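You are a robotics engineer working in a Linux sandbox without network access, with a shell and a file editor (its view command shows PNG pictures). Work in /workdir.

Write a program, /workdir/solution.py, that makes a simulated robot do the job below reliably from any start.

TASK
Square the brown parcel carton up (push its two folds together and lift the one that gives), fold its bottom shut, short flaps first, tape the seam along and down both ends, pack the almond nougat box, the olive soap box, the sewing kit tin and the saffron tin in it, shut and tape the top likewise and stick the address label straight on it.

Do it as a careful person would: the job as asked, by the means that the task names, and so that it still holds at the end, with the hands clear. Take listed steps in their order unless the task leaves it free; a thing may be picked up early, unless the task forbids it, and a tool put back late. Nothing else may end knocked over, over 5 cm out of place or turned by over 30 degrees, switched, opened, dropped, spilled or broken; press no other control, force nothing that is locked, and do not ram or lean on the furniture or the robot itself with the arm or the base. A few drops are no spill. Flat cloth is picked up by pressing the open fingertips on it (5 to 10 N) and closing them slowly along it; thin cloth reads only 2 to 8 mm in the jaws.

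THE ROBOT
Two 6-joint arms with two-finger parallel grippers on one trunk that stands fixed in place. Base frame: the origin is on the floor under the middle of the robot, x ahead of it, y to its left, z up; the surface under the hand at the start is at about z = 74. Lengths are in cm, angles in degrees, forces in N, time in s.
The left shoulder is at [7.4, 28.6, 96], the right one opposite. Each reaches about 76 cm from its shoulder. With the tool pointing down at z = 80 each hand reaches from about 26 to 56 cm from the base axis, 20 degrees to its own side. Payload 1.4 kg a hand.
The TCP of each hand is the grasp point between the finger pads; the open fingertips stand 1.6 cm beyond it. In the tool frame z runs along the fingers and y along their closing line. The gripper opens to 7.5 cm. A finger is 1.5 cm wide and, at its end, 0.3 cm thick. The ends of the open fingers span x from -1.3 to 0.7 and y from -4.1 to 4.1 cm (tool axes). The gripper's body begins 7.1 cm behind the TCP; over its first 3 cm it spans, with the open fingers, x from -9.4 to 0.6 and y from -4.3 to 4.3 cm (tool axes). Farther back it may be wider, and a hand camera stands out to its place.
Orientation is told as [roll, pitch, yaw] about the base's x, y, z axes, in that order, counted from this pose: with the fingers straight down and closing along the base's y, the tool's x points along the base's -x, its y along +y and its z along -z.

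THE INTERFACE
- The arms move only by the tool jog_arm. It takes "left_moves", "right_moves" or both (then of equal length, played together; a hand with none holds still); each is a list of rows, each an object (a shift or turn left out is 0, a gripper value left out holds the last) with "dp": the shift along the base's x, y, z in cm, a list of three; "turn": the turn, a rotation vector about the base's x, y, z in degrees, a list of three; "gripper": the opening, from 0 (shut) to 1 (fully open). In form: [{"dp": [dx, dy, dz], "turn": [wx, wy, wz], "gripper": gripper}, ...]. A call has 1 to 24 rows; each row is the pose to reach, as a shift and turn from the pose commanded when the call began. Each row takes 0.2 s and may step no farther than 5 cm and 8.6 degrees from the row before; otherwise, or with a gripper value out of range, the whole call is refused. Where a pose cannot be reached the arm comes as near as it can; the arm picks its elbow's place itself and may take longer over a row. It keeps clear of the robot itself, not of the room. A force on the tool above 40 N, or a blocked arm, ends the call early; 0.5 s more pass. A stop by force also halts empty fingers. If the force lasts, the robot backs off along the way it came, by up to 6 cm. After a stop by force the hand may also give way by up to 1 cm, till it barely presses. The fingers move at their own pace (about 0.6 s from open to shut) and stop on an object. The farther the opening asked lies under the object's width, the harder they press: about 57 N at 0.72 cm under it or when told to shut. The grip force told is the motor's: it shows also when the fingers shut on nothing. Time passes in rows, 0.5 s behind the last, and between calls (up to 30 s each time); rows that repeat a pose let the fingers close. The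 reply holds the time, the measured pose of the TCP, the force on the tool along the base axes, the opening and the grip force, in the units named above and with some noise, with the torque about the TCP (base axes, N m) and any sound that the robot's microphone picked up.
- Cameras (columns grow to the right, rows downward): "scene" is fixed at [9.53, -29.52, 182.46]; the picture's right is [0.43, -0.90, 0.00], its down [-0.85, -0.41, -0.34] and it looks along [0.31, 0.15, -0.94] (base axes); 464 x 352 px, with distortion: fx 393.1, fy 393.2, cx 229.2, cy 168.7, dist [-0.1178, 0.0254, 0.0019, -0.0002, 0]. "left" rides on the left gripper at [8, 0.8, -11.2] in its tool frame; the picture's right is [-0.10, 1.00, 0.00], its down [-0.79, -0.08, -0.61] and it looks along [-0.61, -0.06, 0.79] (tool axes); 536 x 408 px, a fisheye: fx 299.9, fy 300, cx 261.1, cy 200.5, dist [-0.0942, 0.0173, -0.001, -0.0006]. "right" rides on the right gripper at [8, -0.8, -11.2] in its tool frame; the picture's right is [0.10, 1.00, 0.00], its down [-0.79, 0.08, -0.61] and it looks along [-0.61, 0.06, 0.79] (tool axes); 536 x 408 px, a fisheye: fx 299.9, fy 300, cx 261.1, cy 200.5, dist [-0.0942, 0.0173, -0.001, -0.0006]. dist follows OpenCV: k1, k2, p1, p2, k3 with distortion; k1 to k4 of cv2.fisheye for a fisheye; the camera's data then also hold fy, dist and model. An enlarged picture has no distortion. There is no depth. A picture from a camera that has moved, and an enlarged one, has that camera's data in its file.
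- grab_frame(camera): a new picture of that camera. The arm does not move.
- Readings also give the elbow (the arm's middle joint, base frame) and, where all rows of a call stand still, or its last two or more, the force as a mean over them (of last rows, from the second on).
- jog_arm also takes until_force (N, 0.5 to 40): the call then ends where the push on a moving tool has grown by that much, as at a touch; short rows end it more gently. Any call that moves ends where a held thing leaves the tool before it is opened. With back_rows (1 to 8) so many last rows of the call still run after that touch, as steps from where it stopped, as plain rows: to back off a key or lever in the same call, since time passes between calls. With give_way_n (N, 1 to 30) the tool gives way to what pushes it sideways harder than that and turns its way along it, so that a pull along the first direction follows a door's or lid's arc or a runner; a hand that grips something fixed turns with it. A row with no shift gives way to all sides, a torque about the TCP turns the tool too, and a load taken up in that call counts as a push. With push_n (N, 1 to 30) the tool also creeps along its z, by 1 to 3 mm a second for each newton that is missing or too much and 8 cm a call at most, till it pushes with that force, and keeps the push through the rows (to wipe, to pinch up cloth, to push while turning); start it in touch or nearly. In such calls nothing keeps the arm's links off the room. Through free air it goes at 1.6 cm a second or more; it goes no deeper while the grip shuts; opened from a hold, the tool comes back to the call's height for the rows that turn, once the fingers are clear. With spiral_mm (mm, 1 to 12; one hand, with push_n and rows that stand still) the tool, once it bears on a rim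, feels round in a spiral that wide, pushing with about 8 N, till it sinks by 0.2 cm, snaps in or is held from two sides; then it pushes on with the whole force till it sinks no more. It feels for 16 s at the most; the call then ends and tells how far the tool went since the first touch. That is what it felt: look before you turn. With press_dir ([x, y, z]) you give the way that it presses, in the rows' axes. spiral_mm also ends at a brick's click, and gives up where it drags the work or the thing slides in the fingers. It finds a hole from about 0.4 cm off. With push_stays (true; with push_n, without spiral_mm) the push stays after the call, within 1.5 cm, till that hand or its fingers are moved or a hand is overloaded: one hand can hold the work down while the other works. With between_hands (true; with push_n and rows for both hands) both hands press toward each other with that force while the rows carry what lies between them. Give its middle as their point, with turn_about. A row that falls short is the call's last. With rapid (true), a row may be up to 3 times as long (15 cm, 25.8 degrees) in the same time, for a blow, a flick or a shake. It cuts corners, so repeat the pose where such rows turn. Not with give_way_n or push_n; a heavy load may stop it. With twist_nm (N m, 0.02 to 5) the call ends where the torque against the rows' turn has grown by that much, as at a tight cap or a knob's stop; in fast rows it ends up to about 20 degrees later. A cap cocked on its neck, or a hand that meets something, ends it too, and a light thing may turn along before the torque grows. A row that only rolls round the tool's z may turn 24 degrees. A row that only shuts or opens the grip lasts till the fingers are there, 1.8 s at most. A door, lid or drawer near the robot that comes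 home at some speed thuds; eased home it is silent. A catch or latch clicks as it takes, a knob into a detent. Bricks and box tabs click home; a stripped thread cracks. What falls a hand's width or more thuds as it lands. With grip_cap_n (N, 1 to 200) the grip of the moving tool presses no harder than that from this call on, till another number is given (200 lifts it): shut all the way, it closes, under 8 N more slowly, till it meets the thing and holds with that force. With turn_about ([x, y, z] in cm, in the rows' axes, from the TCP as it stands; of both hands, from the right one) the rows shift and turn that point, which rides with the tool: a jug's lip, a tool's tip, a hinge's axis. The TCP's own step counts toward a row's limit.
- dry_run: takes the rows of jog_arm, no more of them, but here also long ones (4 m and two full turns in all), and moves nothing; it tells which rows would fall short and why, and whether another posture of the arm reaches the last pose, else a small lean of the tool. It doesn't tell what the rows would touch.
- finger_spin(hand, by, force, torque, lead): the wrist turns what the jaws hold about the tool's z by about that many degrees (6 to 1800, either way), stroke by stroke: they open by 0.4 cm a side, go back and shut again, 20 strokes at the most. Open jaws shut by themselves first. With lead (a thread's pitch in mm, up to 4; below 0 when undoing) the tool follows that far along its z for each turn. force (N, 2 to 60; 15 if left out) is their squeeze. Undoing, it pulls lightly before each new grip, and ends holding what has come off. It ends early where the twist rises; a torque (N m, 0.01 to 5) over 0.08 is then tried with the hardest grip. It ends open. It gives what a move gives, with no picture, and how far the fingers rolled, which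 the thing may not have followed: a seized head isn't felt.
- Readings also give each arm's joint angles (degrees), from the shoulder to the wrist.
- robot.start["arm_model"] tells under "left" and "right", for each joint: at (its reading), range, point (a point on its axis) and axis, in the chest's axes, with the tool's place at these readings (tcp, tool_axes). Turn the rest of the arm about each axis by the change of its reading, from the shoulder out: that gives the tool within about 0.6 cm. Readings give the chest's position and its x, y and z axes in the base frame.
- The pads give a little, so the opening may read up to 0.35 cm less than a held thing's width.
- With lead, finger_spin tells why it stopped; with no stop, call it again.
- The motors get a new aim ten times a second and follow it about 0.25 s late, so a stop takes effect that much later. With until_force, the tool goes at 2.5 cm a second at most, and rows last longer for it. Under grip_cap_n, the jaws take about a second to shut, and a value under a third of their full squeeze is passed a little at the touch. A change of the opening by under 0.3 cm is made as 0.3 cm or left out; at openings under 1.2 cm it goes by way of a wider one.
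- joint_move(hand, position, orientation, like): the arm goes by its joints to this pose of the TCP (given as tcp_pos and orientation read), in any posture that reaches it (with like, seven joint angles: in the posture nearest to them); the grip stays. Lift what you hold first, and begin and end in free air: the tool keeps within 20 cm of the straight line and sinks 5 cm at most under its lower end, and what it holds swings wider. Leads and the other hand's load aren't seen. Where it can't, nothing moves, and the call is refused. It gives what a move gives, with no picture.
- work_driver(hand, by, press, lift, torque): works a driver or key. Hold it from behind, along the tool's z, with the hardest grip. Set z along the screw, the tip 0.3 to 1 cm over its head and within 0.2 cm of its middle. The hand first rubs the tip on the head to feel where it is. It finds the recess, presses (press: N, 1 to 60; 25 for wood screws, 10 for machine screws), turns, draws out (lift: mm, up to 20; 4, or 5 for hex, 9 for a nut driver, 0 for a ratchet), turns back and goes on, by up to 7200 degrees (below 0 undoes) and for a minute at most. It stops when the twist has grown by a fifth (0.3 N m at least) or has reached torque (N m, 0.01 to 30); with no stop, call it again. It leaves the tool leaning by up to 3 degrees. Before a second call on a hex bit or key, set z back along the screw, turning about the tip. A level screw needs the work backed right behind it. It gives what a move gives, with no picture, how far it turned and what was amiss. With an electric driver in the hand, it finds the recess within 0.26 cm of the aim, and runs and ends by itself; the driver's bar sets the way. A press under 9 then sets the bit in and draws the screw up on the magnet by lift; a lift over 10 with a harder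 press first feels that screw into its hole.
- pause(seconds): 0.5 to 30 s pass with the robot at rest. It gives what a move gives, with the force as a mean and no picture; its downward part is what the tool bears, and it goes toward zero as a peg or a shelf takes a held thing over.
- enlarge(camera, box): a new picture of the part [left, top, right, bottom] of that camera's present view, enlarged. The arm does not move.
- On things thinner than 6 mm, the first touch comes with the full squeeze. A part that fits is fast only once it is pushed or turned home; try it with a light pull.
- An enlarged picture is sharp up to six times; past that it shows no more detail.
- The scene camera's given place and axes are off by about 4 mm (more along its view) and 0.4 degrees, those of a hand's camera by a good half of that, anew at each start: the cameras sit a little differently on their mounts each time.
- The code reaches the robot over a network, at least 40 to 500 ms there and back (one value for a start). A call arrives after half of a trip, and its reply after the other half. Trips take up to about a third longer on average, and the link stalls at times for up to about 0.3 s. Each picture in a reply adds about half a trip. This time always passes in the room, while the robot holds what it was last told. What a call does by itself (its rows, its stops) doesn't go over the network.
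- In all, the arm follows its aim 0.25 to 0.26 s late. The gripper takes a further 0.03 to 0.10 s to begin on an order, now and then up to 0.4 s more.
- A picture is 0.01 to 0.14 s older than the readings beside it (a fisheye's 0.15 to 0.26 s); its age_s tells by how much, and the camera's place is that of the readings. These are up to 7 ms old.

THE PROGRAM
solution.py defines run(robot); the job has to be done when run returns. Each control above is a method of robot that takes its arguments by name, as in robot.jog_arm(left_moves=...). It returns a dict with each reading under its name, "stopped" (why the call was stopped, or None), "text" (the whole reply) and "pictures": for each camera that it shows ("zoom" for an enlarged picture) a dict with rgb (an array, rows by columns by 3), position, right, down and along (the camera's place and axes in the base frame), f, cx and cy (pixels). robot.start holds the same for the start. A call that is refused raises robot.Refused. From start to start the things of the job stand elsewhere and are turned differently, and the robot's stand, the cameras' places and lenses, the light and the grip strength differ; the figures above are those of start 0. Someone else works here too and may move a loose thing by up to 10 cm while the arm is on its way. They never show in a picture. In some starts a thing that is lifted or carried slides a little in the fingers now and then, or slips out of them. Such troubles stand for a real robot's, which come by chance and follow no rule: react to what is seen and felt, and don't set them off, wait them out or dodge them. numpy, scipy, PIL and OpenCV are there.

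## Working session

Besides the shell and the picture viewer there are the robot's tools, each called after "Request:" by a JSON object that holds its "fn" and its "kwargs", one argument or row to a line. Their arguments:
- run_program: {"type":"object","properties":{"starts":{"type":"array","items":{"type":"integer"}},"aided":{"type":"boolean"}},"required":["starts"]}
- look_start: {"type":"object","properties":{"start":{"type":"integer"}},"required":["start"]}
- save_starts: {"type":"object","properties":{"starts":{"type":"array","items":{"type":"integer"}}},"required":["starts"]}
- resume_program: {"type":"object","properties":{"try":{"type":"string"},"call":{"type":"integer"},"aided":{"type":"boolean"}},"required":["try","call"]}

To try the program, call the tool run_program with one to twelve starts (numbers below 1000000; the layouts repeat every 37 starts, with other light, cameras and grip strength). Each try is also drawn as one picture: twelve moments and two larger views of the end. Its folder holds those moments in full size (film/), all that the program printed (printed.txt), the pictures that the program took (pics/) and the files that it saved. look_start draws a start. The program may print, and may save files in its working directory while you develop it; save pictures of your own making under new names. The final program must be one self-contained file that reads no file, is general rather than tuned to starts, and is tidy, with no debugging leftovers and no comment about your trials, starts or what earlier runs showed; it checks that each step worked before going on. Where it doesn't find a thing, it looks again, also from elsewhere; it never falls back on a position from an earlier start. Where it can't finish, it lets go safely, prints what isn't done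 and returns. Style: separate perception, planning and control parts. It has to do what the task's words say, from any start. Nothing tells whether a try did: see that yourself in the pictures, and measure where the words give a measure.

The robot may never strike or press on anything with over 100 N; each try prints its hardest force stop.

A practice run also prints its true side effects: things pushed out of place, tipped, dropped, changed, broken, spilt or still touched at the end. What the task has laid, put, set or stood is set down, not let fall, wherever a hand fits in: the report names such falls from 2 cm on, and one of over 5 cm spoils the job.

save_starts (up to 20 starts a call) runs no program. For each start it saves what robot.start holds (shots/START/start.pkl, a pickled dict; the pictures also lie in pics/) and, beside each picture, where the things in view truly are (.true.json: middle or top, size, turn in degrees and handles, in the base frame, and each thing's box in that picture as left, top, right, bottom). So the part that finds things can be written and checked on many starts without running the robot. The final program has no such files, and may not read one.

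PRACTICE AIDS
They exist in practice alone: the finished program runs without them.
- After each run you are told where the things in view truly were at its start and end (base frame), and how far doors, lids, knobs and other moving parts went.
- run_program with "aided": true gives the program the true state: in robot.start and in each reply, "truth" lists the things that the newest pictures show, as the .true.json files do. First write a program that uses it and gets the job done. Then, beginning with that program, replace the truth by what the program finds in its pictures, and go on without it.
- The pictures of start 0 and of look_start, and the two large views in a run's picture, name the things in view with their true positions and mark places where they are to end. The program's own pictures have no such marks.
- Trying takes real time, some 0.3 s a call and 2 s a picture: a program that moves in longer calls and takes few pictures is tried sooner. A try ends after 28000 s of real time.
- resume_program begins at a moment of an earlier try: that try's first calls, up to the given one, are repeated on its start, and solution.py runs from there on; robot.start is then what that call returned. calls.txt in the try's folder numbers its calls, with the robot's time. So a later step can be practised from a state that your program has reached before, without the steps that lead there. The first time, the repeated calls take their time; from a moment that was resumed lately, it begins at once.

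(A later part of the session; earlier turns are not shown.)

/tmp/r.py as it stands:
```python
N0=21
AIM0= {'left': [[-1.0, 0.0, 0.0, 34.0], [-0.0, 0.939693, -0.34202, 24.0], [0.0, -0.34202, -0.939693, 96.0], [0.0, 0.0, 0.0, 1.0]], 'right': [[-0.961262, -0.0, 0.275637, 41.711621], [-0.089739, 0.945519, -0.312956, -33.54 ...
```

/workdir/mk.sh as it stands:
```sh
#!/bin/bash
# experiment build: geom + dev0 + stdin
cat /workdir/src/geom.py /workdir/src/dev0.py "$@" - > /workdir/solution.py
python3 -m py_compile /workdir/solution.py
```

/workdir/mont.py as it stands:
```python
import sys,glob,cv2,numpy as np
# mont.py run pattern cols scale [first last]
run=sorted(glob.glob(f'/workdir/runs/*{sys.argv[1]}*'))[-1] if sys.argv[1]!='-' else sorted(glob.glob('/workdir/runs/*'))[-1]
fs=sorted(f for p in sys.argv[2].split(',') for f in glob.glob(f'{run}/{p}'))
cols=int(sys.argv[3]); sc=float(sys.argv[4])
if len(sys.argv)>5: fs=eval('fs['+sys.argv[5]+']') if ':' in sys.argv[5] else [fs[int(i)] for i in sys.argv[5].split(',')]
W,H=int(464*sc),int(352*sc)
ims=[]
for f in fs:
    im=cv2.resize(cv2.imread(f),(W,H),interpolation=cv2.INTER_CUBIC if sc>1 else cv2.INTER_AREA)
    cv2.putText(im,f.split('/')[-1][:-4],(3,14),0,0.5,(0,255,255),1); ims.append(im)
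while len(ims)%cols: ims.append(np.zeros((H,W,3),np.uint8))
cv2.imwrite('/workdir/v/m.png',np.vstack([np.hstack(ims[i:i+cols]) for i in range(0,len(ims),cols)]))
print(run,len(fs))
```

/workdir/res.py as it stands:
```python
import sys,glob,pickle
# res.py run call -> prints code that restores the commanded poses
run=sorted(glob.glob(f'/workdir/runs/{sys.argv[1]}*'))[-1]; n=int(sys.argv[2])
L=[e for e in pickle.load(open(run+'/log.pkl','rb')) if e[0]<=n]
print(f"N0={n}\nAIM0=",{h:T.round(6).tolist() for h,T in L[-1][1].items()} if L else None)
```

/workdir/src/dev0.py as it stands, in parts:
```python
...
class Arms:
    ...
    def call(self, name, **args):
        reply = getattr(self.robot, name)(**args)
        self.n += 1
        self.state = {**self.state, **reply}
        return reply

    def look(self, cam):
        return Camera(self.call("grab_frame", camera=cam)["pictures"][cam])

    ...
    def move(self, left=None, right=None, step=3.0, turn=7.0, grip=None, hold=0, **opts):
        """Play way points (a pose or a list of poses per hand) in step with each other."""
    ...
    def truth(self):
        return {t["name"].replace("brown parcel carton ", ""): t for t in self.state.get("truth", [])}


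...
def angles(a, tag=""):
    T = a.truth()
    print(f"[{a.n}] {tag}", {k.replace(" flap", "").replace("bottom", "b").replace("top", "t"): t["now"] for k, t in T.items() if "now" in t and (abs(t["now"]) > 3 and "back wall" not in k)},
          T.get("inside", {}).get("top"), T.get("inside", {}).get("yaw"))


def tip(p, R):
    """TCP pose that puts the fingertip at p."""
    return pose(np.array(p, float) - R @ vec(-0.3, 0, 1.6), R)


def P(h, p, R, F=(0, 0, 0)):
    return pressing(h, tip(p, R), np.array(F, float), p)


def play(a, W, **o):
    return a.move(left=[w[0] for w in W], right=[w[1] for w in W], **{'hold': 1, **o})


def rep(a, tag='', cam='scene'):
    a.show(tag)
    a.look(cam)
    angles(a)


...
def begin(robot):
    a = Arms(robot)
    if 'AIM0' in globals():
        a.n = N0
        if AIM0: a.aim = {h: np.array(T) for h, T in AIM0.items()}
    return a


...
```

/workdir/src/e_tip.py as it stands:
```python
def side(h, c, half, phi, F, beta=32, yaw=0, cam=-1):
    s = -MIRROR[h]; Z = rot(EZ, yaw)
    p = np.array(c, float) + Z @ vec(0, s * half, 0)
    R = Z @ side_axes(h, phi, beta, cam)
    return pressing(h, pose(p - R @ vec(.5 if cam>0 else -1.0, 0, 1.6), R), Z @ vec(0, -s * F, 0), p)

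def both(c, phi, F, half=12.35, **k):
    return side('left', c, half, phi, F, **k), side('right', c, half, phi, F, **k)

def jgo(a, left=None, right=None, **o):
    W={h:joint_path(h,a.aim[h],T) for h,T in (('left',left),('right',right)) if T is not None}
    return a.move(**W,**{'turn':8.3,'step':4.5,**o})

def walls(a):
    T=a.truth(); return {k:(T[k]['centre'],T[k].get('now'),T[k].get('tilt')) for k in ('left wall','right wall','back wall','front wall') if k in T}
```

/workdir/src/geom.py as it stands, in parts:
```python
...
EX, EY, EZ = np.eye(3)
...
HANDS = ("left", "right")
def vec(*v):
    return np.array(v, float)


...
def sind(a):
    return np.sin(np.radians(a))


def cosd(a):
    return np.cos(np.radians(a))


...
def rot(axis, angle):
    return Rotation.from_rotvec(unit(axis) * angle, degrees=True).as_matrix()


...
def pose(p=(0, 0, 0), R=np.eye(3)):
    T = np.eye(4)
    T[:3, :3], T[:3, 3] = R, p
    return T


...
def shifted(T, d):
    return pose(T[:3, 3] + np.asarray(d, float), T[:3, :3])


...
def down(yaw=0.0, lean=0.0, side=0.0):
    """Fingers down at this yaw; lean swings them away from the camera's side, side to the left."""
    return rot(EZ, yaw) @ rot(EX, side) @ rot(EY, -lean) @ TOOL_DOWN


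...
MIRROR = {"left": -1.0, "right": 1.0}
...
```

Request:
{"fn": "resume_program", "kwargs": {
  "try": "042_start7",
  "call": 21,
  "aided": true
}}

```text
start 7: the program ran to its end; ended at 76 s after 21 calls; force stops 0; side effects: parcel front bottom is still touched; picture: runs/051_start7/film.png
truly, at the start (base frame, cm): brown parcel carton middle [46.0, 4.5, 74.2], turned -90.0 degrees; almond nougat box middle [60.4, -43.7, 75.3], turned -1.0 degrees; brown parcel carton inside top [41.5, 4.5, 82.8], turned -90.0 degrees; olive soap box middle [39.0, -31.2, 75.7], turned -88.0 degrees; sewing kit tin middle [51.2, -30.5, 75.2], turned -71.0 degrees; saffron tin middle [36.4, -46.7, 75.2], turned -98.0 degrees; address label middle [50.5, 42.5, 81.5], turned -90.0 degrees; drawer front panel middle [38.3, -70.0, 77.6], turned -90.0 degrees; softener insert middle [42.5, -53.6, 75.9], turned -87.0 degrees; label feeder middle [53.1, 42.5, 77.7], turned -90.0 degrees; liquid detergent gate middle [55.0, -54.0, 76.8], turned -85.0 degrees; red tape gun middle [49.4, 26.5, 76.9], turned 0.0 degrees; soap drawer body middle [54.6, -70.0, 76.4], turned -90.0 degrees; bleach insert middle [41.5, -85.9, 75.9], turned -94.0 degrees; brown parcel carton left bottom flap middle [37.0, 8.0, 74.9], turned to 0.0 degrees (shut 90.0, open 0.0); brown parcel carton left wall middle [46.0, 8.0, 74.9], turned to 2.0 degrees (shut 90.0, open 0.0)
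truly, at the end (base frame, cm): brown parcel carton middle [40.8, -2.9, 86.8], turned -91.0 degrees; almond nougat box middle [60.4, -43.7, 75.3], turned -1.0 degrees; brown parcel carton inside top [47.6, -3.0, 93.9], turned -91.0 degrees; olive soap box middle [39.0, -31.2, 75.7], turned -88.0 degrees; sewing kit tin middle [51.2, -30.5, 75.2], turned -71.0 degrees; saffron tin middle [36.4, -46.7, 75.2], turned -98.0 degrees; address label middle [50.5, 42.5, 81.5], turned -90.0 degrees; brown parcel carton right bottom flap middle [45.9, -15.9, 98.1], turned to 0.4 degrees (shut 90.0, open 0.0); brown parcel carton left bottom flap middle [46.4, 8.5, 98.2], turned to -0.9 degrees (shut 90.0, open 0.0); brown parcel carton front bottom flap middle [37.8, -2.8, 95.7], turned to -1.0 degrees (shut 90.0, open 0.0); brown parcel carton right wall middle [48.8, -16.0, 89.6], turned to 84.5 degrees (shut 90.0, open 0.0); brown parcel carton left wall middle [49.3, 8.4, 89.6], turned to 84.5 degrees (shut 90.0, open 0.0); brown parcel carton back bottom flap middle [54.1, -4.7, 101.3], turned to 1.4 degrees (shut 90.0, open 0.0); brown parcel carton right top flap middle [51.7, -16.1, 81.1], turned to -0.1 degrees (shut 90.0, open 0.0); brown parcel carton back wall middle [57.2, -4.8, 92.4], turned to 95.5 degrees (shut 90.0, open 0.0); brown parcel carton left top flap middle [52.2, 8.3, 81.1], turned to -0.0 degrees (shut 90.0, open 0.0)
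truly, parts that move: brown parcel carton left bottom flap turns from 90 (shut) to 0 (open) degrees: 0 at the start, -1.5 to 0 on the way, -0.9 at the end; brown parcel carton left wall turns from 90 (shut) to 0 (open) degrees: 2 at the start, 2 to 89.2 on the way, 84.5 at the end; brown parcel carton right wall turns from 90 (shut) to 0 (open) degrees: 79.4 at the start, 74.5 to 89.3 on the way, 84.5 at the end; brown parcel carton right bottom flap turns from 90 (shut) to 0 (open) degrees: -0 at the start, -0.1 to 0.4 on the way, 0.4 at the end; brown parcel carton right top flap turns from 90 (shut) to 0 (open) degrees: -0.1 at the start, -0.1 to -0.1 on the way, -0.1 at the end; brown parcel carton left top flap turns from 90 (shut) to 0 (open) degrees: -0 at the start, -0 to -0 on the way, -0 at the end; brown parcel carton back wall turns from 90 (shut) to 0 (open) degrees: 100.6 at the start, 90.7 to 105.5 on the way, 95.5 at the end; brown parcel carton back bottom flap turns from 90 (shut) to 0 (open) degrees: -0 at the start, -0 to 1.7 on the way, 1.4 at the end
[24] pushed | l [27.3  7.8 98. ] e[ 0.3 -0.2 -0. ] r[ 0. -0.  0.] F[ 2. -3.  0.] o7.5 | r [ 41.7 -33.3  97.3] e[-0.1  0.3 -0. ] r[-0. -0. -0.] F[ 1.  1. -0.] o0.0
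[25]  {'right wall': 74.6, 'left wall': 74.6} None None
[49.2  -4.35 82.55] [41.0, 7.8, 82.6]
[28] back | l [33.4  7.9 83. ] e[ 0.2 -0.2  0.2] r[-1. -0.  0.] F[ 0. -1.  1.] o5.0 | r [ 33.2 -15.9  82.6] e[ 0.   0.3 -0.1] r[ 0. -0. -0.] F[ 0.  0. -1.] o5.04
[29]  {'right wall': 74.5, 'left wall': 74.5} None None
[32] in | l [37.6  8.1 81. ] e[-0.1 -0.  -0. ] r[-0. -0.  0.] F[-1.  1.  1.] o5.0 | r [ 37.6 -16.3  81. ] e[-0.1 -0.1  0. ] r[ 0.  0. -0.] F[-1. -0.  1.] o5.04
[33] pinched | l [37.7  7.8 80.9] e[ 0.  -0.3 -0.1] r[-2.  0.  0.] F[-1.  0.  1.] o0.32 | r [ 37.8 -15.9  81.1] e[0.2 0.4 0.1] r[ 2. -0.  0.] F[ 0. -1.  1.] o0.36
[34]  {'right wall': 86.5, 'left wall': 86.5} [46.0, -3.7, 82.9] -91.0
[35] tilt 30 | l [31.4  8.3 92.5] e[ 0.2 -0.4 -0.1] r[-1. -1.  1.] F[-1.  1. -1.] o0.32 | r [ 31.6 -15.2  92.7] e[0.3 0.6 0.1] r[ 2. -1. -1.] F[-1. -1. -1.] o0.36
[36]  {'right wall': 87.1, 'left wall': 87.1} None None
[37] tilt 60 | l [25.2  8.8 99.1] e[ 0.4 -0.4 -0.1] r[-1. -1.  1.] F[-2.  0. -1.] o0.32 | r [ 25.4 -14.8  99.4] e[0.5 0.4 0.1] r[ 1. -2. -1.] F[-1. -0. -1.] o0.36
[38]  {'right wall': 88.5, 'left wall': 88.5} [31.6, -2.9, 93.7] -92.0
[39] tilt 90 | l [37.8  9.1 99.5] e[-0.5 -0.1  0.4] r[-1.  1.  1.] F[-3.  1.  0.] o0.32 | r [ 37.9 -14.8  99.7] e[-0.4  0.4  0.6] r[ 1. -0. -1.] F[-3. -0.  1.] o0.36
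[40]  {'right wall': 89.3, 'left wall': 89.2} [43.8, -2.9, 93.9] -92.0
[41] open | l [38.1  9.1 99.5] e[-0.2 -0.1  0.4] r[-1. -0.  0.] F[-2.  1.  0.] o3.02 | r [ 37.9 -15.1  99.4] e[-0.4  0.1  0.3] r[ 0. -0. -0.] F[-1. -0. -0.] o2.96
[42]  {'right wall': 84.5, 'left wall': 84.5} [47.6, -3.0, 93.9] -91.0
```

```bash
cd /workdir && python3 mont.py 051 'pics/*.png' 4 0.85
```

```text
/workdir/runs/051_start7 10
```

View /workdir/v/m.png

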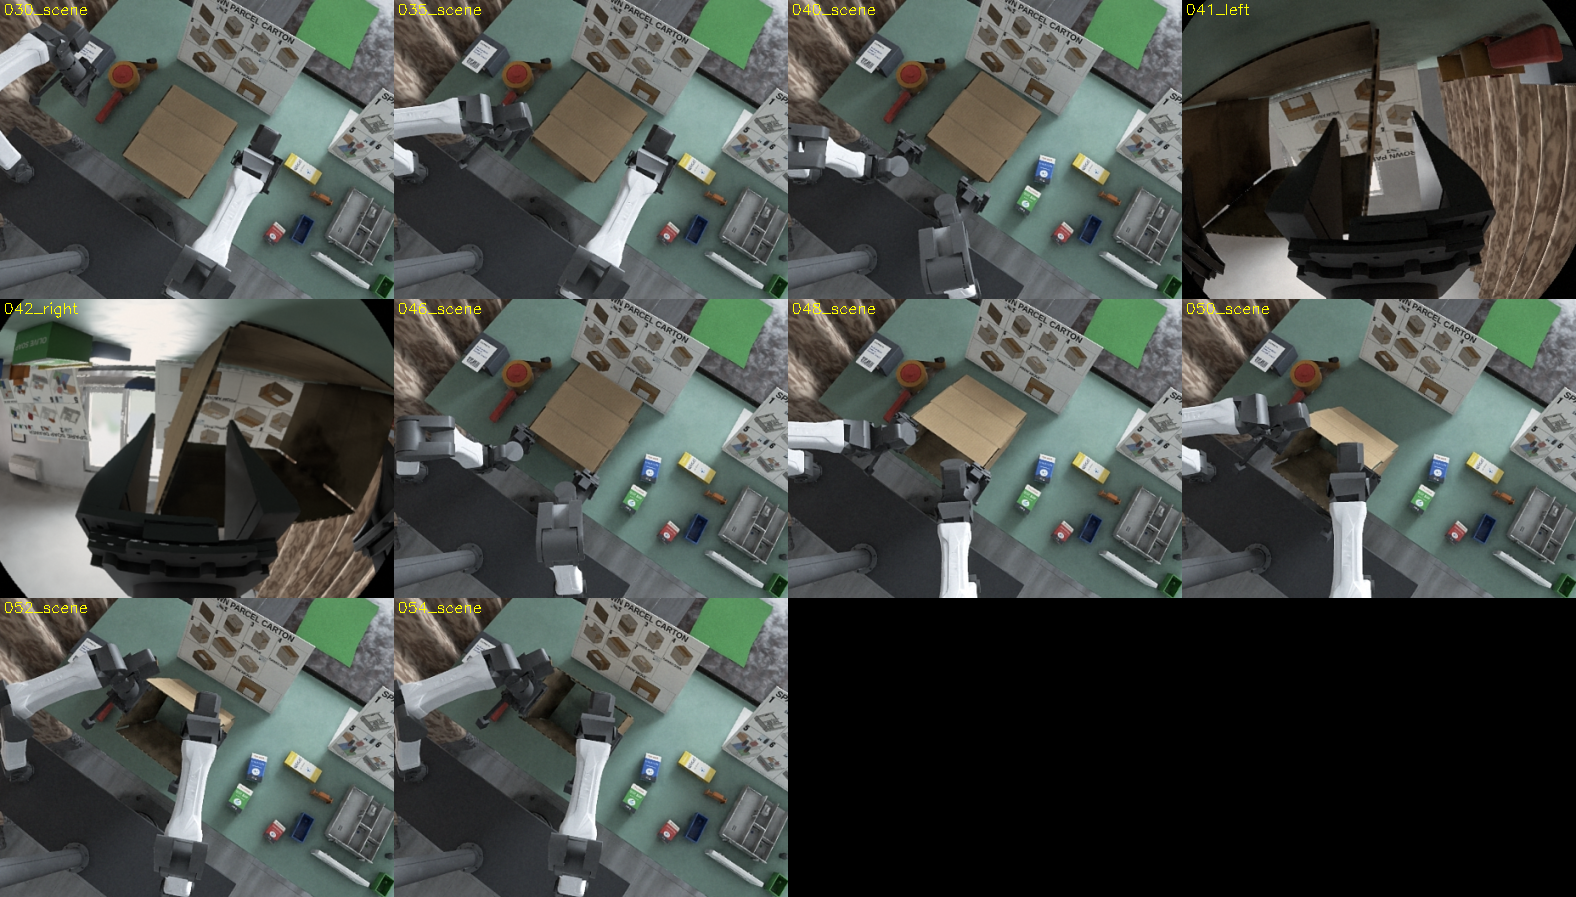

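```bash
cd /workdir && python3 res.py 051 33 > /tmp/r.py; ./mk.sh src/e_tip.py src/e_up.py /tmp/r.py <<'EOF'
def run(robot):
    a=begin(robot)
    depth=2; zp=81; L0=68; Xf=38; Yf=-3; x0=37.65; y0=-4.05; TH=70
    r0=vec(-(27.1-depth),0,zp-74)
    def at(t,dz=0):
        r=rot(EY,t)@r0
        s=min(1,t/TH)
        xend=Xf-8.7+(rot(EY,TH)@r0)[0]
        x=x0*(1-s)+xend*s if t<=TH else Xf-8.7+r[0]
        return [pose((x,y0*(1-s)+Yf*s-MIRROR[h]*12.2,74+r[2]+dz),down(0,L0-min(t,TH))) for h in HANDS]
    play(a,[at(t) for t in range(5,TH+1,5)],step=2); rep(a,'70')
    a.move(left=a.aim['left'],right=a.aim['right'],grip={'left':0,'right':0},hold=3,grip_cap_n=2); print(a.state['left_gripper_force'])
    play(a,[at(t,-.8) for t in range(TH,91,4)],step=1.5); rep(a,'90')
    a.move(left=a.aim['left'],right=a.aim['right'],grip={'left':3,'right':3},hold=3); rep(a,'open')
    T=a.truth(); print({k:t['centre'] for k,t in T.items() if 'wall' in k or 'flap' in k})
EOF
```

```text
(no output)
```

Request:
{"fn": "resume_program", "kwargs": {
  "try": "051_start7",
  "call": 33,
  "aided": true
}}

```text
start 7: the program ran to its end; ended at 76 s after 7 calls; force stops 0; side effects: none; picture: runs/052_start7/film.png
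truly, at the start (base frame, cm): brown parcel carton middle [46.0, 4.5, 74.2], turned -90.0 degrees; almond nougat box middle [60.4, -43.7, 75.3], turned -1.0 degrees; brown parcel carton inside top [41.5, 4.5, 82.8], turned -90.0 degrees; olive soap box middle [39.0, -31.2, 75.7], turned -88.0 degrees; sewing kit tin middle [51.2, -30.5, 75.2], turned -71.0 degrees; saffron tin middle [36.4, -46.7, 75.2], turned -98.0 degrees; address label middle [50.5, 42.5, 81.5], turned -90.0 degrees; drawer front panel middle [38.3, -70.0, 77.6], turned -90.0 degrees; softener insert middle [42.5, -53.6, 75.9], turned -87.0 degrees; label feeder middle [53.1, 42.5, 77.7], turned -90.0 degrees; liquid detergent gate middle [55.0, -54.0, 76.8], turned -85.0 degrees; red tape gun middle [49.4, 26.5, 76.9], turned 0.0 degrees; soap drawer body middle [54.6, -70.0, 76.4], turned -90.0 degrees; bleach insert middle [41.5, -85.9, 75.9], turned -94.0 degrees; brown parcel carton left bottom flap middle [37.0, 8.0, 74.9], turned to 0.0 degrees (shut 90.0, open 0.0); brown parcel carton left wall middle [46.0, 8.0, 74.9], turned to 2.0 degrees (shut 90.0, open 0.0)
truly, at the end (base frame, cm): brown parcel carton middle [31.8, -2.6, 87.6], turned -90.0 degrees; almond nougat box middle [60.4, -43.7, 75.3], turned -1.0 degrees; brown parcel carton inside top [40.5, -2.6, 92.1], turned -90.0 degrees; olive soap box middle [39.0, -31.2, 75.7], turned -88.0 degrees; sewing kit tin middle [51.2, -30.5, 75.2], turned -71.0 degrees; saffron tin middle [36.4, -46.7, 75.2], turned -98.0 degrees; address label middle [50.5, 42.5, 81.5], turned -90.0 degrees; brown parcel carton right bottom flap middle [40.4, -15.1, 96.6], turned to 1.2 degrees (shut 90.0, open 0.0); brown parcel carton left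 bottom flap middle [40.6, 9.2, 96.6], turned to -1.0 degrees (shut 90.0, open 0.0); brown parcel carton left wall middle [40.6, 9.1, 87.6], turned to 87.1 degrees (shut 90.0, open 0.0); brown parcel carton right wall middle [40.4, -15.2, 87.6], turned to 87.1 degrees (shut 90.0, open 0.0); brown parcel carton front bottom flap middle [31.8, -2.6, 97.0], turned to 0.1 degrees (shut 90.0, open 0.0); brown parcel carton back bottom flap middle [49.1, -3.5, 97.0], turned to 1.3 degrees (shut 90.0, open 0.0); brown parcel carton left top flap middle [40.6, 9.1, 78.7], turned to -0.0 degrees (shut 90.0, open 0.0); brown parcel carton back wall middle [49.2, -3.5, 87.6], turned to 92.9 degrees (shut 90.0, open 0.0); brown parcel carton right top flap middle [40.4, -15.2, 78.7], turned to -0.1 degrees (shut 90.0, open 0.0)
truly, parts that move: brown parcel carton left bottom flap turns from 90 (shut) to 0 (open) degrees: 0 at the start, -1.5 to 0 on the way, -1 at the end; brown parcel carton left wall turns from 90 (shut) to 0 (open) degrees: 2 at the start, 2 to 88.5 on the way, 87.1 at the end; brown parcel carton right wall turns from 90 (shut) to 0 (open) degrees: 79.4 at the start, 74.5 to 88.6 on the way, 87.1 at the end; brown parcel carton right bottom flap turns from 90 (shut) to 0 (open) degrees: -0 at the start, -0 to 1.2 on the way, 1.2 at the end; brown parcel carton right top flap turns from 90 (shut) to 0 (open) degrees: -0.1 at the start, -0.1 to -0.1 on the way, -0.1 at the end; brown parcel carton left top flap turns from 90 (shut) to 0 (open) degrees: -0 at the start, -0 to -0 on the way, -0 at the end; brown parcel carton back wall turns from 90 (shut) to 0 (open) degrees: 100.6 at the start, 91.4 to 105.5 on the way, 92.9 at the end; brown parcel carton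 back bottom flap turns from 90 (shut) to 0 (open) degrees: -0 at the start, -0 to 1.7 on the way, 1.3 at the end
[34] 70 | l [27.6  8.9 99.9] e[ 0.3 -0.3 -0.1] r[-0. -1.  1.] F[-5.  4. -4.] o0.32 | r [ 28.2 -14.8 100.2] e[0.9 0.4 0.2] r[ 1. -3. -1.] F[-0. -0.  1.] o0.34
[35]  {'right wall': 88.4, 'left wall': 88.4} [33.4, -2.7, 93.7] -91.0
5.1
[37] 90 | l [36.5  8.8 99.4] e[ 0.2 -0.3  1.1] r[-1. -2.  1.] F[-3.  2.  2.] o0.34 | r [ 36.9 -14.9  99.1] e[0.6 0.3 0.8] r[ 1. -3. -1.] F[-1. -1.  3.] o0.42
[38]  {'right wall': 87.7, 'left wall': 87.7} [39.7, -2.8, 92.2] -91.0
[39] open | l [36.4  8.9 98.7] e[ 0.1 -0.3  0.4] r[-1. -1.  0.] F[0. 0. 0.] o2.94 | r [ 36.6 -15.1  98.8] e[0.2 0.1 0.5] r[ 1. -2. -0.] F[-1. -2.  0.] o3.0
[40]  {'left wall': 87.1, 'right wall': 87.1} [40.5, -2.6, 92.1] -90.0
{'right bottom flap': [40.4, -15.1, 96.6], 'left bottom flap': [40.6, 9.2, 96.6], 'left wall': [40.6, 9.1, 87.6], 'right wall': [40.4, -15.2, 87.6], 'front bottom flap': [31.8, -2.6, 97.0], 'back bottom flap': [49.1, -3.5, 97.0], 'left top flap': [40.6, 9.1, 78.7], 'back wall': [49.2, -3.5, 87.6], 'right top flap': [40.4, -15.2, 78.7]}
```

```bash
cd /workdir
python3 res.py 052 40 > /tmp/r.py; ./mk.sh src/e_tip.py /tmp/r.py <<'EOF'
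def run(robot):
    a=begin(robot)
    C=vec(40.5,-3,92.4)
    def f(h,t,r=6,x=-2.5,side=25):
        s=-MIRROR[h]
        p=C+vec(x,s*(12.2-r*sind(t)+.5*cosd(t)),r*cosd(t)+.4*sind(t))
        return tip(p,down(0,12,-s*side))
    a.move(**{h:pose(a.aim[h][:3,3]+vec(0,0,5),down(0,20)) for h in HANDS},grip={'left':3,'right':3})
    a.move(**{h:shifted(f(h,-25),(0,0,5)) for h in HANDS},grip={'left':0,'right':0})
    play(a,[[f(h,-25) for h in HANDS]]); rep(a,'ready')
    t0=0
    for t1 in (45,90,125):
        play(a,[[f(h,t,6 if t<=90 else 6-(t-90)/20) for h in HANDS] for t in range(t0,t1+1,5)],step=2,hold=3); rep(a,f'to {t1}')
        play(a,[[f(h,t) for h in HANDS] for t in range(min(t1,100),-11,-10)],step=2,hold=1); rep(a,f'back')
    a.call('pause',seconds=20); rep(a,'20 s')
EOF
```

```text
(no output)
```

Request:
{"fn": "resume_program", "kwargs": {
  "try": "052_start7",
  "call": 40,
  "aided": true
}}

```text
start 7: the program ran to its end; ended at 125 s after 19 calls; force stops 0; side effects: none; picture: runs/053_start7/film.png
truly, at the start (base frame, cm): brown parcel carton middle [46.0, 4.5, 74.2], turned -90.0 degrees; almond nougat box middle [60.4, -43.7, 75.3], turned -1.0 degrees; brown parcel carton inside top [41.5, 4.5, 82.8], turned -90.0 degrees; olive soap box middle [39.0, -31.2, 75.7], turned -88.0 degrees; sewing kit tin middle [51.2, -30.5, 75.2], turned -71.0 degrees; saffron tin middle [36.4, -46.7, 75.2], turned -98.0 degrees; address label middle [50.5, 42.5, 81.5], turned -90.0 degrees; drawer front panel middle [38.3, -70.0, 77.6], turned -90.0 degrees; softener insert middle [42.5, -53.6, 75.9], turned -87.0 degrees; label feeder middle [53.1, 42.5, 77.7], turned -90.0 degrees; liquid detergent gate middle [55.0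, -54.0, 76.8], turned -85.0 degrees; red tape gun middle [49.4, 26.5, 76.9], turned 0.0 degrees; soap drawer body middle [54.6, -70.0, 76.4], turned -90.0 degrees; bleach insert middle [41.5, -85.9, 75.9], turned -94.0 degrees; brown parcel carton left bottom flap middle [37.0, 8.0, 74.9], turned to 0.0 degrees (shut 90.0, open 0.0); brown parcel carton left wall middle [46.0, 8.0, 74.9], turned to 2.0 degrees (shut 90.0, open 0.0)
truly, at the end (base frame, cm): brown parcel carton middle [31.8, -2.8, 87.6], turned -90.0 degrees; almond nougat box middle [60.4, -43.7, 75.3], turned -1.0 degrees; brown parcel carton inside top [40.5, -2.9, 92.1], turned -90.0 degrees; olive soap box middle [39.0, -31.2, 75.7], turned -88.0 degrees; sewing kit tin middle [51.2, -30.5, 75.2], turned -71.0 degrees; saffron tin middle [36.4, -46.7, 75.2], turned -98.0 degrees; address label middle [50.5, 42.5, 81.5], turned -90.0 degrees; brown parcel carton right bottom flap middle [40.5, -11.9, 94.8], turned to 54.2 degrees (shut 90.0, open 0.0); brown parcel carton left bottom flap middle [40.4, 5.4, 94.7], turned to 56.5 degrees (shut 90.0, open 0.0); brown parcel carton left wall middle [40.6, 9.0, 87.6], turned to 87.7 degrees (shut 90.0, open 0.0); brown parcel carton right wall middle [40.4, -15.4, 87.6], turned to 87.7 degrees (shut 90.0, open 0.0); brown parcel carton front bottom flap middle [31.7, -2.8, 97.0], turned to -1.4 degrees (shut 90.0, open 0.0); brown parcel carton back bottom flap middle [49.3, -3.6, 97.0], turned to -1.5 degrees (shut 90.0, open 0.0); brown parcel carton left top flap middle [40.6, 9.0, 78.7], turned to -0.0 degrees (shut 90.0, open 0.0); brown parcel carton right top flap middle [40.4, -15.4, 78.7], turned to -0.1 degrees (shut 90.0, open 0.0);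 brown parcel carton back wall middle [49.1, -3.6, 87.6], turned to 92.3 degrees (shut 90.0, open 0.0)
truly, parts that move: brown parcel carton left bottom flap turns from 90 (shut) to 0 (open) degrees: 0 at the start, -1.5 to 105.7 on the way, 56.5 at the end; brown parcel carton left wall turns from 90 (shut) to 0 (open) degrees: 2 at the start, 2 to 88.5 on the way, 87.7 at the end; brown parcel carton right bottom flap turns from 90 (shut) to 0 (open) degrees: 0.4 at the start, 0.4 to 100.5 on the way, 54.2 at the end; brown parcel carton right wall turns from 90 (shut) to 0 (open) degrees: 86.5 at the start, 86.5 to 88.6 on the way, 87.7 at the end; brown parcel carton front bottom flap turns from 90 (shut) to 0 (open) degrees: 0.1 at the start, -1.4 to 0.1 on the way, -1.4 at the end; brown parcel carton back bottom flap turns from 90 (shut) to 0 (open) degrees: 1.6 at the start, -1.5 to 1.6 on the way, -1.5 at the end; brown parcel carton back wall turns from 90 (shut) to 0 (open) degrees: 93.5 at the start, 91.4 to 93.5 on the way, 92.3 at the end; brown parcel carton right top flap turns from 90 (shut) to 0 (open) degrees: -0.1 at the start, -0.1 to -0.1 on the way, -0.1 at the end
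[43] ready | l [37.5 12.7 98.9] e[ 0.1 -0.1 -0.2] r[ 0. -0.  0.] F[ 2. -0.  1.] o0.0 | r [ 37.4 -18.7  99.1] e[0.1 0.1 0.1] r[-0.  0.  0.] F[1. 0. 1.] o0.0
[44]  {'left wall': 87.1, 'right wall': 87.1} [40.5, -2.6, 92.1] -90.0
[45] to 45 | l [37.4  8.  98.8] e[0.  2.  0.5] r[ 3. -1.  2.] F[0. 6. 4.] o0.0 | r [ 37.3 -13.5  99. ] e[-0.1 -1.5  0.7] r[-3. -0. -1.] F[-1. -5.  5.] o0.0
[46]  {'left b': 17.4, 'right b': 23.7, 'left wall': 87.1, 'right wall': 87.1} [40.5, -2.7, 92.1] -90.0
[47] back | l [37.5 10.6 99.6] e[ 0.2 -0.2 -0.1] r[ 0. -0.  0.] F[ 1. -2.  0.] o0.0 | r [ 37.4 -16.6  99.7] e[ 0.   0.2 -0. ] r[-0. -0. -0.] F[2. 1. 0.] o0.0
[48]  {'left b': 5.0, 'right b': 9.0, 'left wall': 87.0, 'right wall': 87.0} [40.5, -2.7, 92.1] -90.0
[49] to 90 | l [37.5  4.8 95.5] e[0.1 0.9 1.4] r[ 1. -1.  1.] F[1. 4. 5.] o0.0 | r [ 37.7 -10.4  95.4] e[ 0.3 -0.6  1.3] r[-0. -1. -0.] F[-0. -3.  6.] o0.0
[50]  {'left b': 76.5, 'right b': 77.8, 'left wall': 87.5, 'right wall': 87.4} [40.8, -2.8, 92.1] -90.0
[51] back | l [37.5 11.3 99.5] e[ 0.1 -0.1 -0.1] r[ 0. -0.  0.] F[ 0. -0.  0.] o0.0 | r [ 37.6 -17.2  99.5] e[ 0.2  0.1 -0.1] r[-0. -0. -0.] F[-1.  0.  0.] o0.0
[52]  {'right b': 39.8, 'left b': 39.1, 'right wall': 87.2, 'left wall': 87.2} [40.5, -2.8, 92.1] -90.0
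[54] to 125 | l [37.6  4.6 93.2] e[ 0.2 -1.4  1.6] r[-4. -1. -1.] F[ 1. -2.  4.] o0.0 | r [ 37.7 -10.5  93.3] e[0.3 1.6 1.6] r[ 4. -1.  1.] F[1. 4. 4.] o0.0
[55]  {'left b': 105.7, 'right b': 100.5, 'left wall': 87.7, 'right wall': 87.7} [40.7, -2.9, 92.1] -90.0
[56] back | l [37.4 11.3 99.4] e[ 0.1 -0.  -0.2] r[ 0. -0.  0.] F[ 1. -1.  0.] o0.0 | r [ 37.5 -17.2  99.6] e[ 0.1  0.2 -0. ] r[-0. -0. -0.] F[5. 2. 2.] o0.0
[57]  {'right b': 54.2, 'left b': 56.5, 'left wall': 87.7, 'right wall': 87.7} [40.5, -2.9, 92.1] -90.0
[58] 20 s | l [37.4 11.4 99.4] e[ 0.   0.  -0.2] r[ 0. -0.  0.] F[ 2. -1.  0.] o0.0 | r [ 37.5 -17.2  99.5] e[ 0.1  0.1 -0.1] r[-0. -0. -0.] F[ 2.  1. -1.] o0.0
[59]  {'right b': 54.2, 'left b': 56.5, 'left wall': 87.7, 'right wall': 87.7} [40.5, -2.9, 92.1] -90.0
```

```bash
cd /workdir
cat > src/e_flap.py <<'EOF'
C=vec(40.5,-3,92.4)
def sf(h,t,r=6,x=-2.5,side=25,F=0):
    s=-MIRROR[h]
    p=C+vec(x,s*(12.2-r*sind(t)+.5*cosd(t)),r*cosd(t)+.4*sind(t))
    return P(h,p,down(0,12,-s*side),-F*vec(0,s*cosd(t),sind(t)))
def lf(h,t,r=6.5,F=0,y=0):
    s=-1 if h=='left' else 1
    p=C+vec(s*(8.7-r*sind(t)+.8*cosd(t)),y-MIRROR[h]*1.0,.4+r*cosd(t)+.4*sind(t))
    return P(h,p,down(0,10 if h=='left' else 25,MIRROR[h]*38),-F*vec(s*cosd(t),0,sind(t)))
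EOF
python3 res.py 053 59 > /tmp/r.py; ./mk.sh src/e_tip.py src/e_flap.py /tmp/r.py <<'EOF'
def run(robot):
    a=begin(robot)
    def fold(t1,n=0):
        play(a,[[sf(h,t,6,F=5*(t>55)) for h in HANDS] for t in range(20,t1+1,10)],step=3,hold=2); rep(a,f'to {t1}')
        if n: a.call('pause',seconds=n)
        play(a,[[sf(h,t) for h in HANDS] for t in range(100,19,-20)],step=3,hold=1); a.look('scene'); angles(a,'back')
    fold(100); fold(100); fold(100,30)
    up=lambda T,z=6: shifted(T,(0,0,z))
    a.move(left=[up(a.aim['left']),up(lf('left',-20),5)],right=[up(a.aim['right']),up(lf('right',-20),4)])
    play(a,[[lf(h,-20) for h in HANDS]]); rep(a,'at long')
    for t,F in ((10,4),(15,8),(25,10)):
        play(a,[[lf(h,t,F=F) for h in HANDS]],step=1,hold=3); rep(a,f'long {t} {F}')
EOF
```

```text
(no output)
```

Request:
{"fn": "resume_program", "kwargs": {
  "try": "053_start7",
  "call": 59,
  "aided": true
}}

```text
start 7: the program ran to its end; ended at 180 s after 22 calls; force stops 0; side effects: parcel back bottom is still touched; parcel front bottom is still touched; picture: runs/054_start7/film.png
truly, at the start (base frame, cm): brown parcel carton middle [46.0, 4.5, 74.2], turned -90.0 degrees; almond nougat box middle [60.4, -43.7, 75.3], turned -1.0 degrees; brown parcel carton inside top [41.5, 4.5, 82.8], turned -90.0 degrees; olive soap box middle [39.0, -31.2, 75.7], turned -88.0 degrees; sewing kit tin middle [51.2, -30.5, 75.2], turned -71.0 degrees; saffron tin middle [36.4, -46.7, 75.2], turned -98.0 degrees; address label middle [50.5, 42.5, 81.5], turned -90.0 degrees; drawer front panel middle [38.3, -70.0, 77.6], turned -90.0 degrees; softener insert middle [42.5, -53.6, 75.9], turned -87.0 degrees; label feeder middle [53.1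, 42.5, 77.7], turned -90.0 degrees; liquid detergent gate middle [55.0, -54.0, 76.8], turned -85.0 degrees; red tape gun middle [49.4, 26.5, 76.9], turned 0.0 degrees; soap drawer body middle [54.6, -70.0, 76.4], turned -90.0 degrees; bleach insert middle [41.5, -85.9, 75.9], turned -94.0 degrees; brown parcel carton left bottom flap middle [37.0, 8.0, 74.9], turned to 0.0 degrees (shut 90.0, open 0.0); brown parcel carton left wall middle [46.0, 8.0, 74.9], turned to 2.0 degrees (shut 90.0, open 0.0)
truly, at the end (base frame, cm): brown parcel carton middle [32.6, -0.8, 87.6], turned -110.0 degrees; almond nougat box middle [60.4, -43.7, 75.3], turned -1.0 degrees; brown parcel carton inside top [40.7, -3.8, 92.1], turned -110.0 degrees; olive soap box middle [39.0, -31.2, 75.7], turned -88.0 degrees; sewing kit tin middle [51.2, -30.5, 75.2], turned -71.0 degrees; saffron tin middle [36.4, -46.7, 75.2], turned -98.0 degrees; address label middle [50.5, 42.5, 81.5], turned -90.0 degrees; brown parcel carton back bottom flap middle [48.5, -6.5, 97.0], turned to 6.0 degrees (shut 90.0, open 0.0); brown parcel carton front bottom flap middle [33.0, -1.0, 97.0], turned to 5.8 degrees (shut 90.0, open 0.0); brown parcel carton back wall middle [48.9, -6.7, 87.6], turned to 90.0 degrees (shut 90.0, open 0.0); brown parcel carton right bottom flap middle [37.9, -11.5, 94.1], turned to 65.9 degrees (shut 90.0, open 0.0); brown parcel carton left bottom flap middle [43.5, 3.9, 94.0], turned to 67.5 degrees (shut 90.0, open 0.0); brown parcel carton right wall middle [36.6, -15.2, 87.6], turned to 90.0 degrees (shut 90.0, open 0.0); brown parcel carton left wall middle [44.9, 7.7, 87.6], turned to 90.0 degrees (shut 90.0, open 0.0); brown parcel carton back top flap middle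 [48.8, -6.7, 78.3], turned to 1.7 degrees (shut 90.0, open 0.0); brown parcel carton front top flap middle [32.4, -0.8, 78.3], turned to -1.8 degrees (shut 90.0, open 0.0)
truly, parts that move: brown parcel carton left bottom flap turns from 90 (shut) to 0 (open) degrees: 0 at the start, -1 to 112.5 on the way, 67.5 at the end; brown parcel carton left wall turns from 90 (shut) to 0 (open) degrees: 2 at the start, 2 to 90 on the way, 90 at the end; brown parcel carton right bottom flap turns from 90 (shut) to 0 (open) degrees: 1.2 at the start, 1.2 to 109.3 on the way, 65.9 at the end; brown parcel carton right wall turns from 90 (shut) to 0 (open) degrees: 87.1 at the start, 87 to 90 on the way, 90 at the end; brown parcel carton front bottom flap turns from 90 (shut) to 0 (open) degrees: 0.1 at the start, -1.4 to 5.8 on the way, 5.8 at the end; brown parcel carton back bottom flap turns from 90 (shut) to 0 (open) degrees: 1.3 at the start, -1.5 to 6 on the way, 6 at the end; brown parcel carton left top flap turns from 90 (shut) to 0 (open) degrees: -0 at the start, -0 to -0 on the way, -0 at the end; brown parcel carton back wall turns from 90 (shut) to 0 (open) degrees: 92.9 at the start, 90 to 93 on the way, 90 at the end
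[60] to 100 | l [37.1  4.5 93. ] e[ 0.7 -0.9  1.9] r[-3. -2. -0.] F[ 0. -0.  5.] o0.0 | r [ 37.1 -10.5  92.9] e[0.7 0.7 1.5] r[ 3. -2.  0.] F[1. 0. 5.] o0.0
[61]  {'left b': 108.5, 'right b': 106.1, 'left wall': 87.8, 'right wall': 87.8} [40.4, -2.9, 92.1] -90.0
[63] back {'right b': 57.8, 'left b': 59.6, 'left wall': 87.7, 'right wall': 87.7} [40.4, -2.9, 92.1] -90.0
[64] to 100 | l [37.1  4.6 92.8] e[ 0.7 -0.8  1.7] r[-3. -2. -0.] F[ 1. -1.  7.] o0.0 | r [ 37.1 -10.5  92.7] e[0.7 0.6 1.3] r[ 2. -2.  0.] F[1. 0. 4.] o0.0
[65]  {'left b': 111.2, 'right b': 108.1, 'left wall': 87.8, 'right wall': 87.8} [40.4, -2.9, 92.1] -90.0
[67] back {'right b': 60.2, 'left b': 62.0, 'left wall': 87.8, 'right wall': 87.8} [40.4, -2.9, 92.1] -90.0
[68] to 100 | l [36.9  4.6 92.8] e[ 0.5 -0.8  1.7] r[-3. -2. -0.] F[-0. -0.  4.] o0.0 | r [ 37.1 -10.5  92.6] e[0.6 0.6 1.2] r[ 2. -2.  0.] F[-1. -2.  4.] o0.0
[69]  {'right b': 108.9, 'left b': 111.4, 'left wall': 87.7, 'right wall': 87.7} [40.4, -2.9, 92.1] -90.0
[72] back {'right b': 65.6, 'left b': 67.6, 'right wall': 87.7, 'left wall': 87.7} [40.4, -2.9, 92.1] -90.0
[74] at long | l [ 28.4  -1.2 100.8] e[ 0.2 -0.1  0.8] r[-1. -1. -0.] F[ 2. -0.  2.] o0.0 | r [ 51.5  -5.  100.1] e[ 0.2 -0.2  0.3] r[-0. -1.  0.] F[4. 0. 2.] o0.0
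[75]  {'right b': 65.5, 'left b': 67.6, 'right wall': 88.1, 'left wall': 88.1} [40.5, -3.0, 92.1] -90.0
[76] long 10 4 | l [ 30.3  -0.5 100.8] e[-3.6  0.4  0.1] r[ 0.  7. -3.] F[-10.   4.   3.] o0.0 | r [ 49.5  -5.9 100.6] e[ 4.1 -1.3  1.4] r[-1. -9. -4.] F[ 9. -2.  2.] o0.0
[77]  {'back b': 5.9, 'front b': 5.5, 'right b': 65.6, 'left b': 67.5, 'right wall': 90.0, 'left wall': 90.0} [40.5, -3.7, 92.1] -99.0
[78] long 15 8 | l [ 30.8  -0.  100.8] e[-5.8  0.4  0.3] r[ 0. 11. -5.] F[-14.   4.   4.] o0.0 | r [ 49.1  -6.2 100.5] e[ 6.8 -1.7  2.7] r[ -0. -16.  -5.] F[13. -3.  4.] o0.0
[79]  {'back b': 5.9, 'front b': 5.7, 'right b': 65.8, 'left b': 67.5, 'right wall': 90.0, 'left wall': 90.0} [40.5, -3.6, 92.1] -103.0
[80] long 25 10 | l [ 31.8   0.6 100.6] e[-6.4  0.4  1.3] r[-1. 12. -6.] F[-17.   7.   8.] o0.0 | r [ 48.6  -7.2 100.4] e[ 8.8 -2.2  4.2] r[ -1. -21.  -7.] F[14. -6.  6.] o0.0
[81]  {'back b': 6.0, 'front b': 5.8, 'right b': 65.9, 'left b': 67.5, 'right wall': 90.0, 'left wall': 90.0} [40.7, -3.8, 92.1] -110.0
```

```bash
cd /workdir
cat >> src/e_flap.py <<'EOF'
def sg(h,t,r=6,F=0,lean=20):
    s=-MIRROR[h]
    p=C+vec(0,s*(12.2-r*sind(t)+.7*cosd(t)),r*cosd(t)+.4*sind(t))
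    return P(h,p,down(-90*s,lean),-F*vec(0,s*cosd(t),sind(t)))
EOF
python3 res.py 054 72 > /tmp/r.py; ./mk.sh src/e_tip.py src/e_flap.py /tmp/r.py <<'EOF'
def run(robot):
    a=begin(robot)
    import time
    jgo(a,*[shifted(sg(h,40,7,lean=30),(0,0,1)) for h in HANDS])
    def fold(t1,n=0):
        play(a,[[sg(h,t,5.5,F=6*(t>65)) for h in HANDS] for t in range(60,t1+1,10)],step=3,hold=2); rep(a,f'to {t1}')
        t=time.time()
        for i in range(n): a.call('pause',seconds=30)
        if n: a.look('scene'); angles(a,f'held {time.time()-t:.0f}')
        play(a,[[sg(h,t) for h in HANDS] for t in range(t1,49,-20)],step=3,hold=1); a.look('scene'); angles(a,'back')
    fold(130); fold(150); fold(150,1); fold(150,2)
EOF
```

```text
(no output)
```

Request:
{"fn": "resume_program", "kwargs": {
  "try": "054_start7",
  "call": 72,
  "aided": true
}}

```text
start 7: the program ran to its end; ended at 286 s after 22 calls; force stops 0; side effects: none; picture: runs/055_start7/film.png
truly, at the start (base frame, cm): brown parcel carton middle [46.0, 4.5, 74.2], turned -90.0 degrees; almond nougat box middle [60.4, -43.7, 75.3], turned -1.0 degrees; brown parcel carton inside top [41.5, 4.5, 82.8], turned -90.0 degrees; olive soap box middle [39.0, -31.2, 75.7], turned -88.0 degrees; sewing kit tin middle [51.2, -30.5, 75.2], turned -71.0 degrees; saffron tin middle [36.4, -46.7, 75.2], turned -98.0 degrees; address label middle [50.5, 42.5, 81.5], turned -90.0 degrees; drawer front panel middle [38.3, -70.0, 77.6], turned -90.0 degrees; softener insert middle [42.5, -53.6, 75.9], turned -87.0 degrees; label feeder middle [53.1, 42.5, 77.7], turned -90.0 degrees; liquid detergent gate middle [55.0, -54.0, 76.8], turned -85.0 degrees; red tape gun middle [49.4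, 26.5, 76.9], turned 0.0 degrees; soap drawer body middle [54.6, -70.0, 76.4], turned -90.0 degrees; bleach insert middle [41.5, -85.9, 75.9], turned -94.0 degrees; brown parcel carton left bottom flap middle [37.0, 8.0, 74.9], turned to 0.0 degrees (shut 90.0, open 0.0); brown parcel carton left wall middle [46.0, 8.0, 74.9], turned to 2.0 degrees (shut 90.0, open 0.0)
truly, at the end (base frame, cm): brown parcel carton middle [32.0, -2.4, 87.6], turned -91.0 degrees; almond nougat box middle [60.4, -43.7, 75.3], turned -1.0 degrees; olive soap box middle [39.0, -31.2, 75.7], turned -88.0 degrees; sewing kit tin middle [51.2, -30.5, 75.2], turned -71.0 degrees; saffron tin middle [36.4, -46.7, 75.2], turned -98.0 degrees; address label middle [50.5, 42.5, 81.5], turned -90.0 degrees; brown parcel carton left bottom flap middle [40.6, 5.1, 91.7], turned to 98.9 degrees (shut 90.0, open 0.0); brown parcel carton right bottom flap middle [40.6, -10.8, 91.6], turned to 99.7 degrees (shut 90.0, open 0.0); brown parcel carton left wall middle [40.9, 9.3, 87.6], turned to 87.8 degrees (shut 90.0, open 0.0); brown parcel carton right wall middle [40.4, -15.1, 87.6], turned to 87.8 degrees (shut 90.0, open 0.0); brown parcel carton front bottom flap middle [31.9, -2.4, 97.0], turned to -1.3 degrees (shut 90.0, open 0.0); brown parcel carton back bottom flap middle [49.4, -3.3, 97.0], turned to -1.4 degrees (shut 90.0, open 0.0); brown parcel carton back wall middle [49.3, -3.3, 87.6], turned to 92.2 degrees (shut 90.0, open 0.0); brown parcel carton left top flap middle [40.9, 9.3, 78.7], turned to -0.0 degrees (shut 90.0, open 0.0); brown parcel carton right top flap middle [40.4, -15.1, 78.7], turned to -0.1 degrees (shut 90.0, open 0.0); brown parcel carton front top flap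 middle [32.0, -2.4, 78.3], turned to -0.2 degrees (shut 90.0, open 0.0)
truly, parts that move: brown parcel carton left bottom flap turns from 90 (shut) to 0 (open) degrees: 0 at the start, 0 to 162.3 on the way, 98.9 at the end; brown parcel carton left wall turns from 90 (shut) to 0 (open) degrees: 2 at the start, 2 to 87.8 on the way, 87.8 at the end; brown parcel carton right bottom flap turns from 90 (shut) to 0 (open) degrees: 54.2 at the start, 54.2 to 164 on the way, 99.7 at the end; brown parcel carton right wall turns from 90 (shut) to 0 (open) degrees: 87.7 at the start, 87.2 to 87.8 on the way, 87.8 at the end; brown parcel carton front bottom flap turns from 90 (shut) to 0 (open) degrees: -1.4 at the start, -1.4 to -1.3 on the way, -1.3 at the end; brown parcel carton back bottom flap turns from 90 (shut) to 0 (open) degrees: -1.5 at the start, -1.5 to -1.4 on the way, -1.4 at the end; brown parcel carton left top flap turns from 90 (shut) to 0 (open) degrees: -0 at the start, -0 to -0 on the way, -0 at the end; brown parcel carton right top flap turns from 90 (shut) to 0 (open) degrees: -0.1 at the start, -0.1 to -0.1 on the way, -0.1 at the end
[74] to 130 | l [39.8  6.2 89.6] e[ 0.4 -2.   0.7] r[-4. -2. -1.] F[ 1. -4.  2.] o0.0 | r [ 40.1 -12.   90.1] e[0.7 2.  1. ] r[ 4. -2.  1.] F[0. 4. 3.] o0.0
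[75]  {'left b': 153.2, 'right b': 142.4, 'left wall': 87.8, 'right wall': 87.8} [40.4, -2.9, 92.1] -90.0
[77] back {'right b': 75.9, 'left b': 81.7, 'left wall': 87.7, 'right wall': 87.7} None None
[78] to 150 | l [39.8  7.1 88.8] e[ 0.3 -3.   0.9] r[-6. -2. -2.] F[ 2. -7.  4.] o0.0 | r [ 40.  -13.4  88.8] e[0.6 2.4 0.7] r[ 4. -2.  1.] F[1. 6. 3.] o0.0
[79]  {'left b': 161.6, 'right b': 164.0, 'right wall': 87.6, 'left wall': 87.6} [40.4, -2.7, 92.1] -91.0
[81] back {'left b': 100.9, 'right b': 101.5, 'left wall': 87.7, 'right wall': 87.7} None None
[82] to 150 | l [39.6  7.3 88.8] e[ 0.1 -2.8  0.8] r[-5. -2. -1.] F[ 1. -7.  3.] o0.0 | r [ 39.9 -13.2  89. ] e[0.4 2.5 0.9] r[ 5. -2.  1.] F[1. 5. 4.] o0.0
[83]  {'left b': 162.3, 'right b': 163.5, 'left wall': 87.2, 'right wall': 87.2} [40.5, -2.5, 92.1] -91.0
[85] held 43 {'left b': 162.0, 'right b': 163.2, 'left wall': 87.2, 'right wall': 87.2} [40.5, -2.5, 92.1] -91.0
[87] back {'left b': 110.1, 'right b': 110.2, 'left wall': 87.6, 'right wall': 87.6} None None
[88] to 150 | l [39.6  7.2 88.6] e[ 0.1 -2.9  0.7] r[-5. -1. -1.] F[ 2. -7.  3.] o0.0 | r [ 39.9 -13.2  88.8] e[0.4 2.6 0.7] r[ 5. -1.  1.] F[1. 6. 3.] o0.0
[89]  {'left b': 162.1, 'right b': 163.6, 'right wall': 87.8, 'left wall': 87.8} [40.6, -2.5, 92.1] -91.0
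[92] held 85 {'left b': 161.8, 'right b': 163.2, 'right wall': 87.8, 'left wall': 87.8} [40.6, -2.5, 92.1] -91.0
[94] back {'left b': 98.9, 'right b': 99.7, 'left wall': 87.8, 'right wall': 87.8} None None
```

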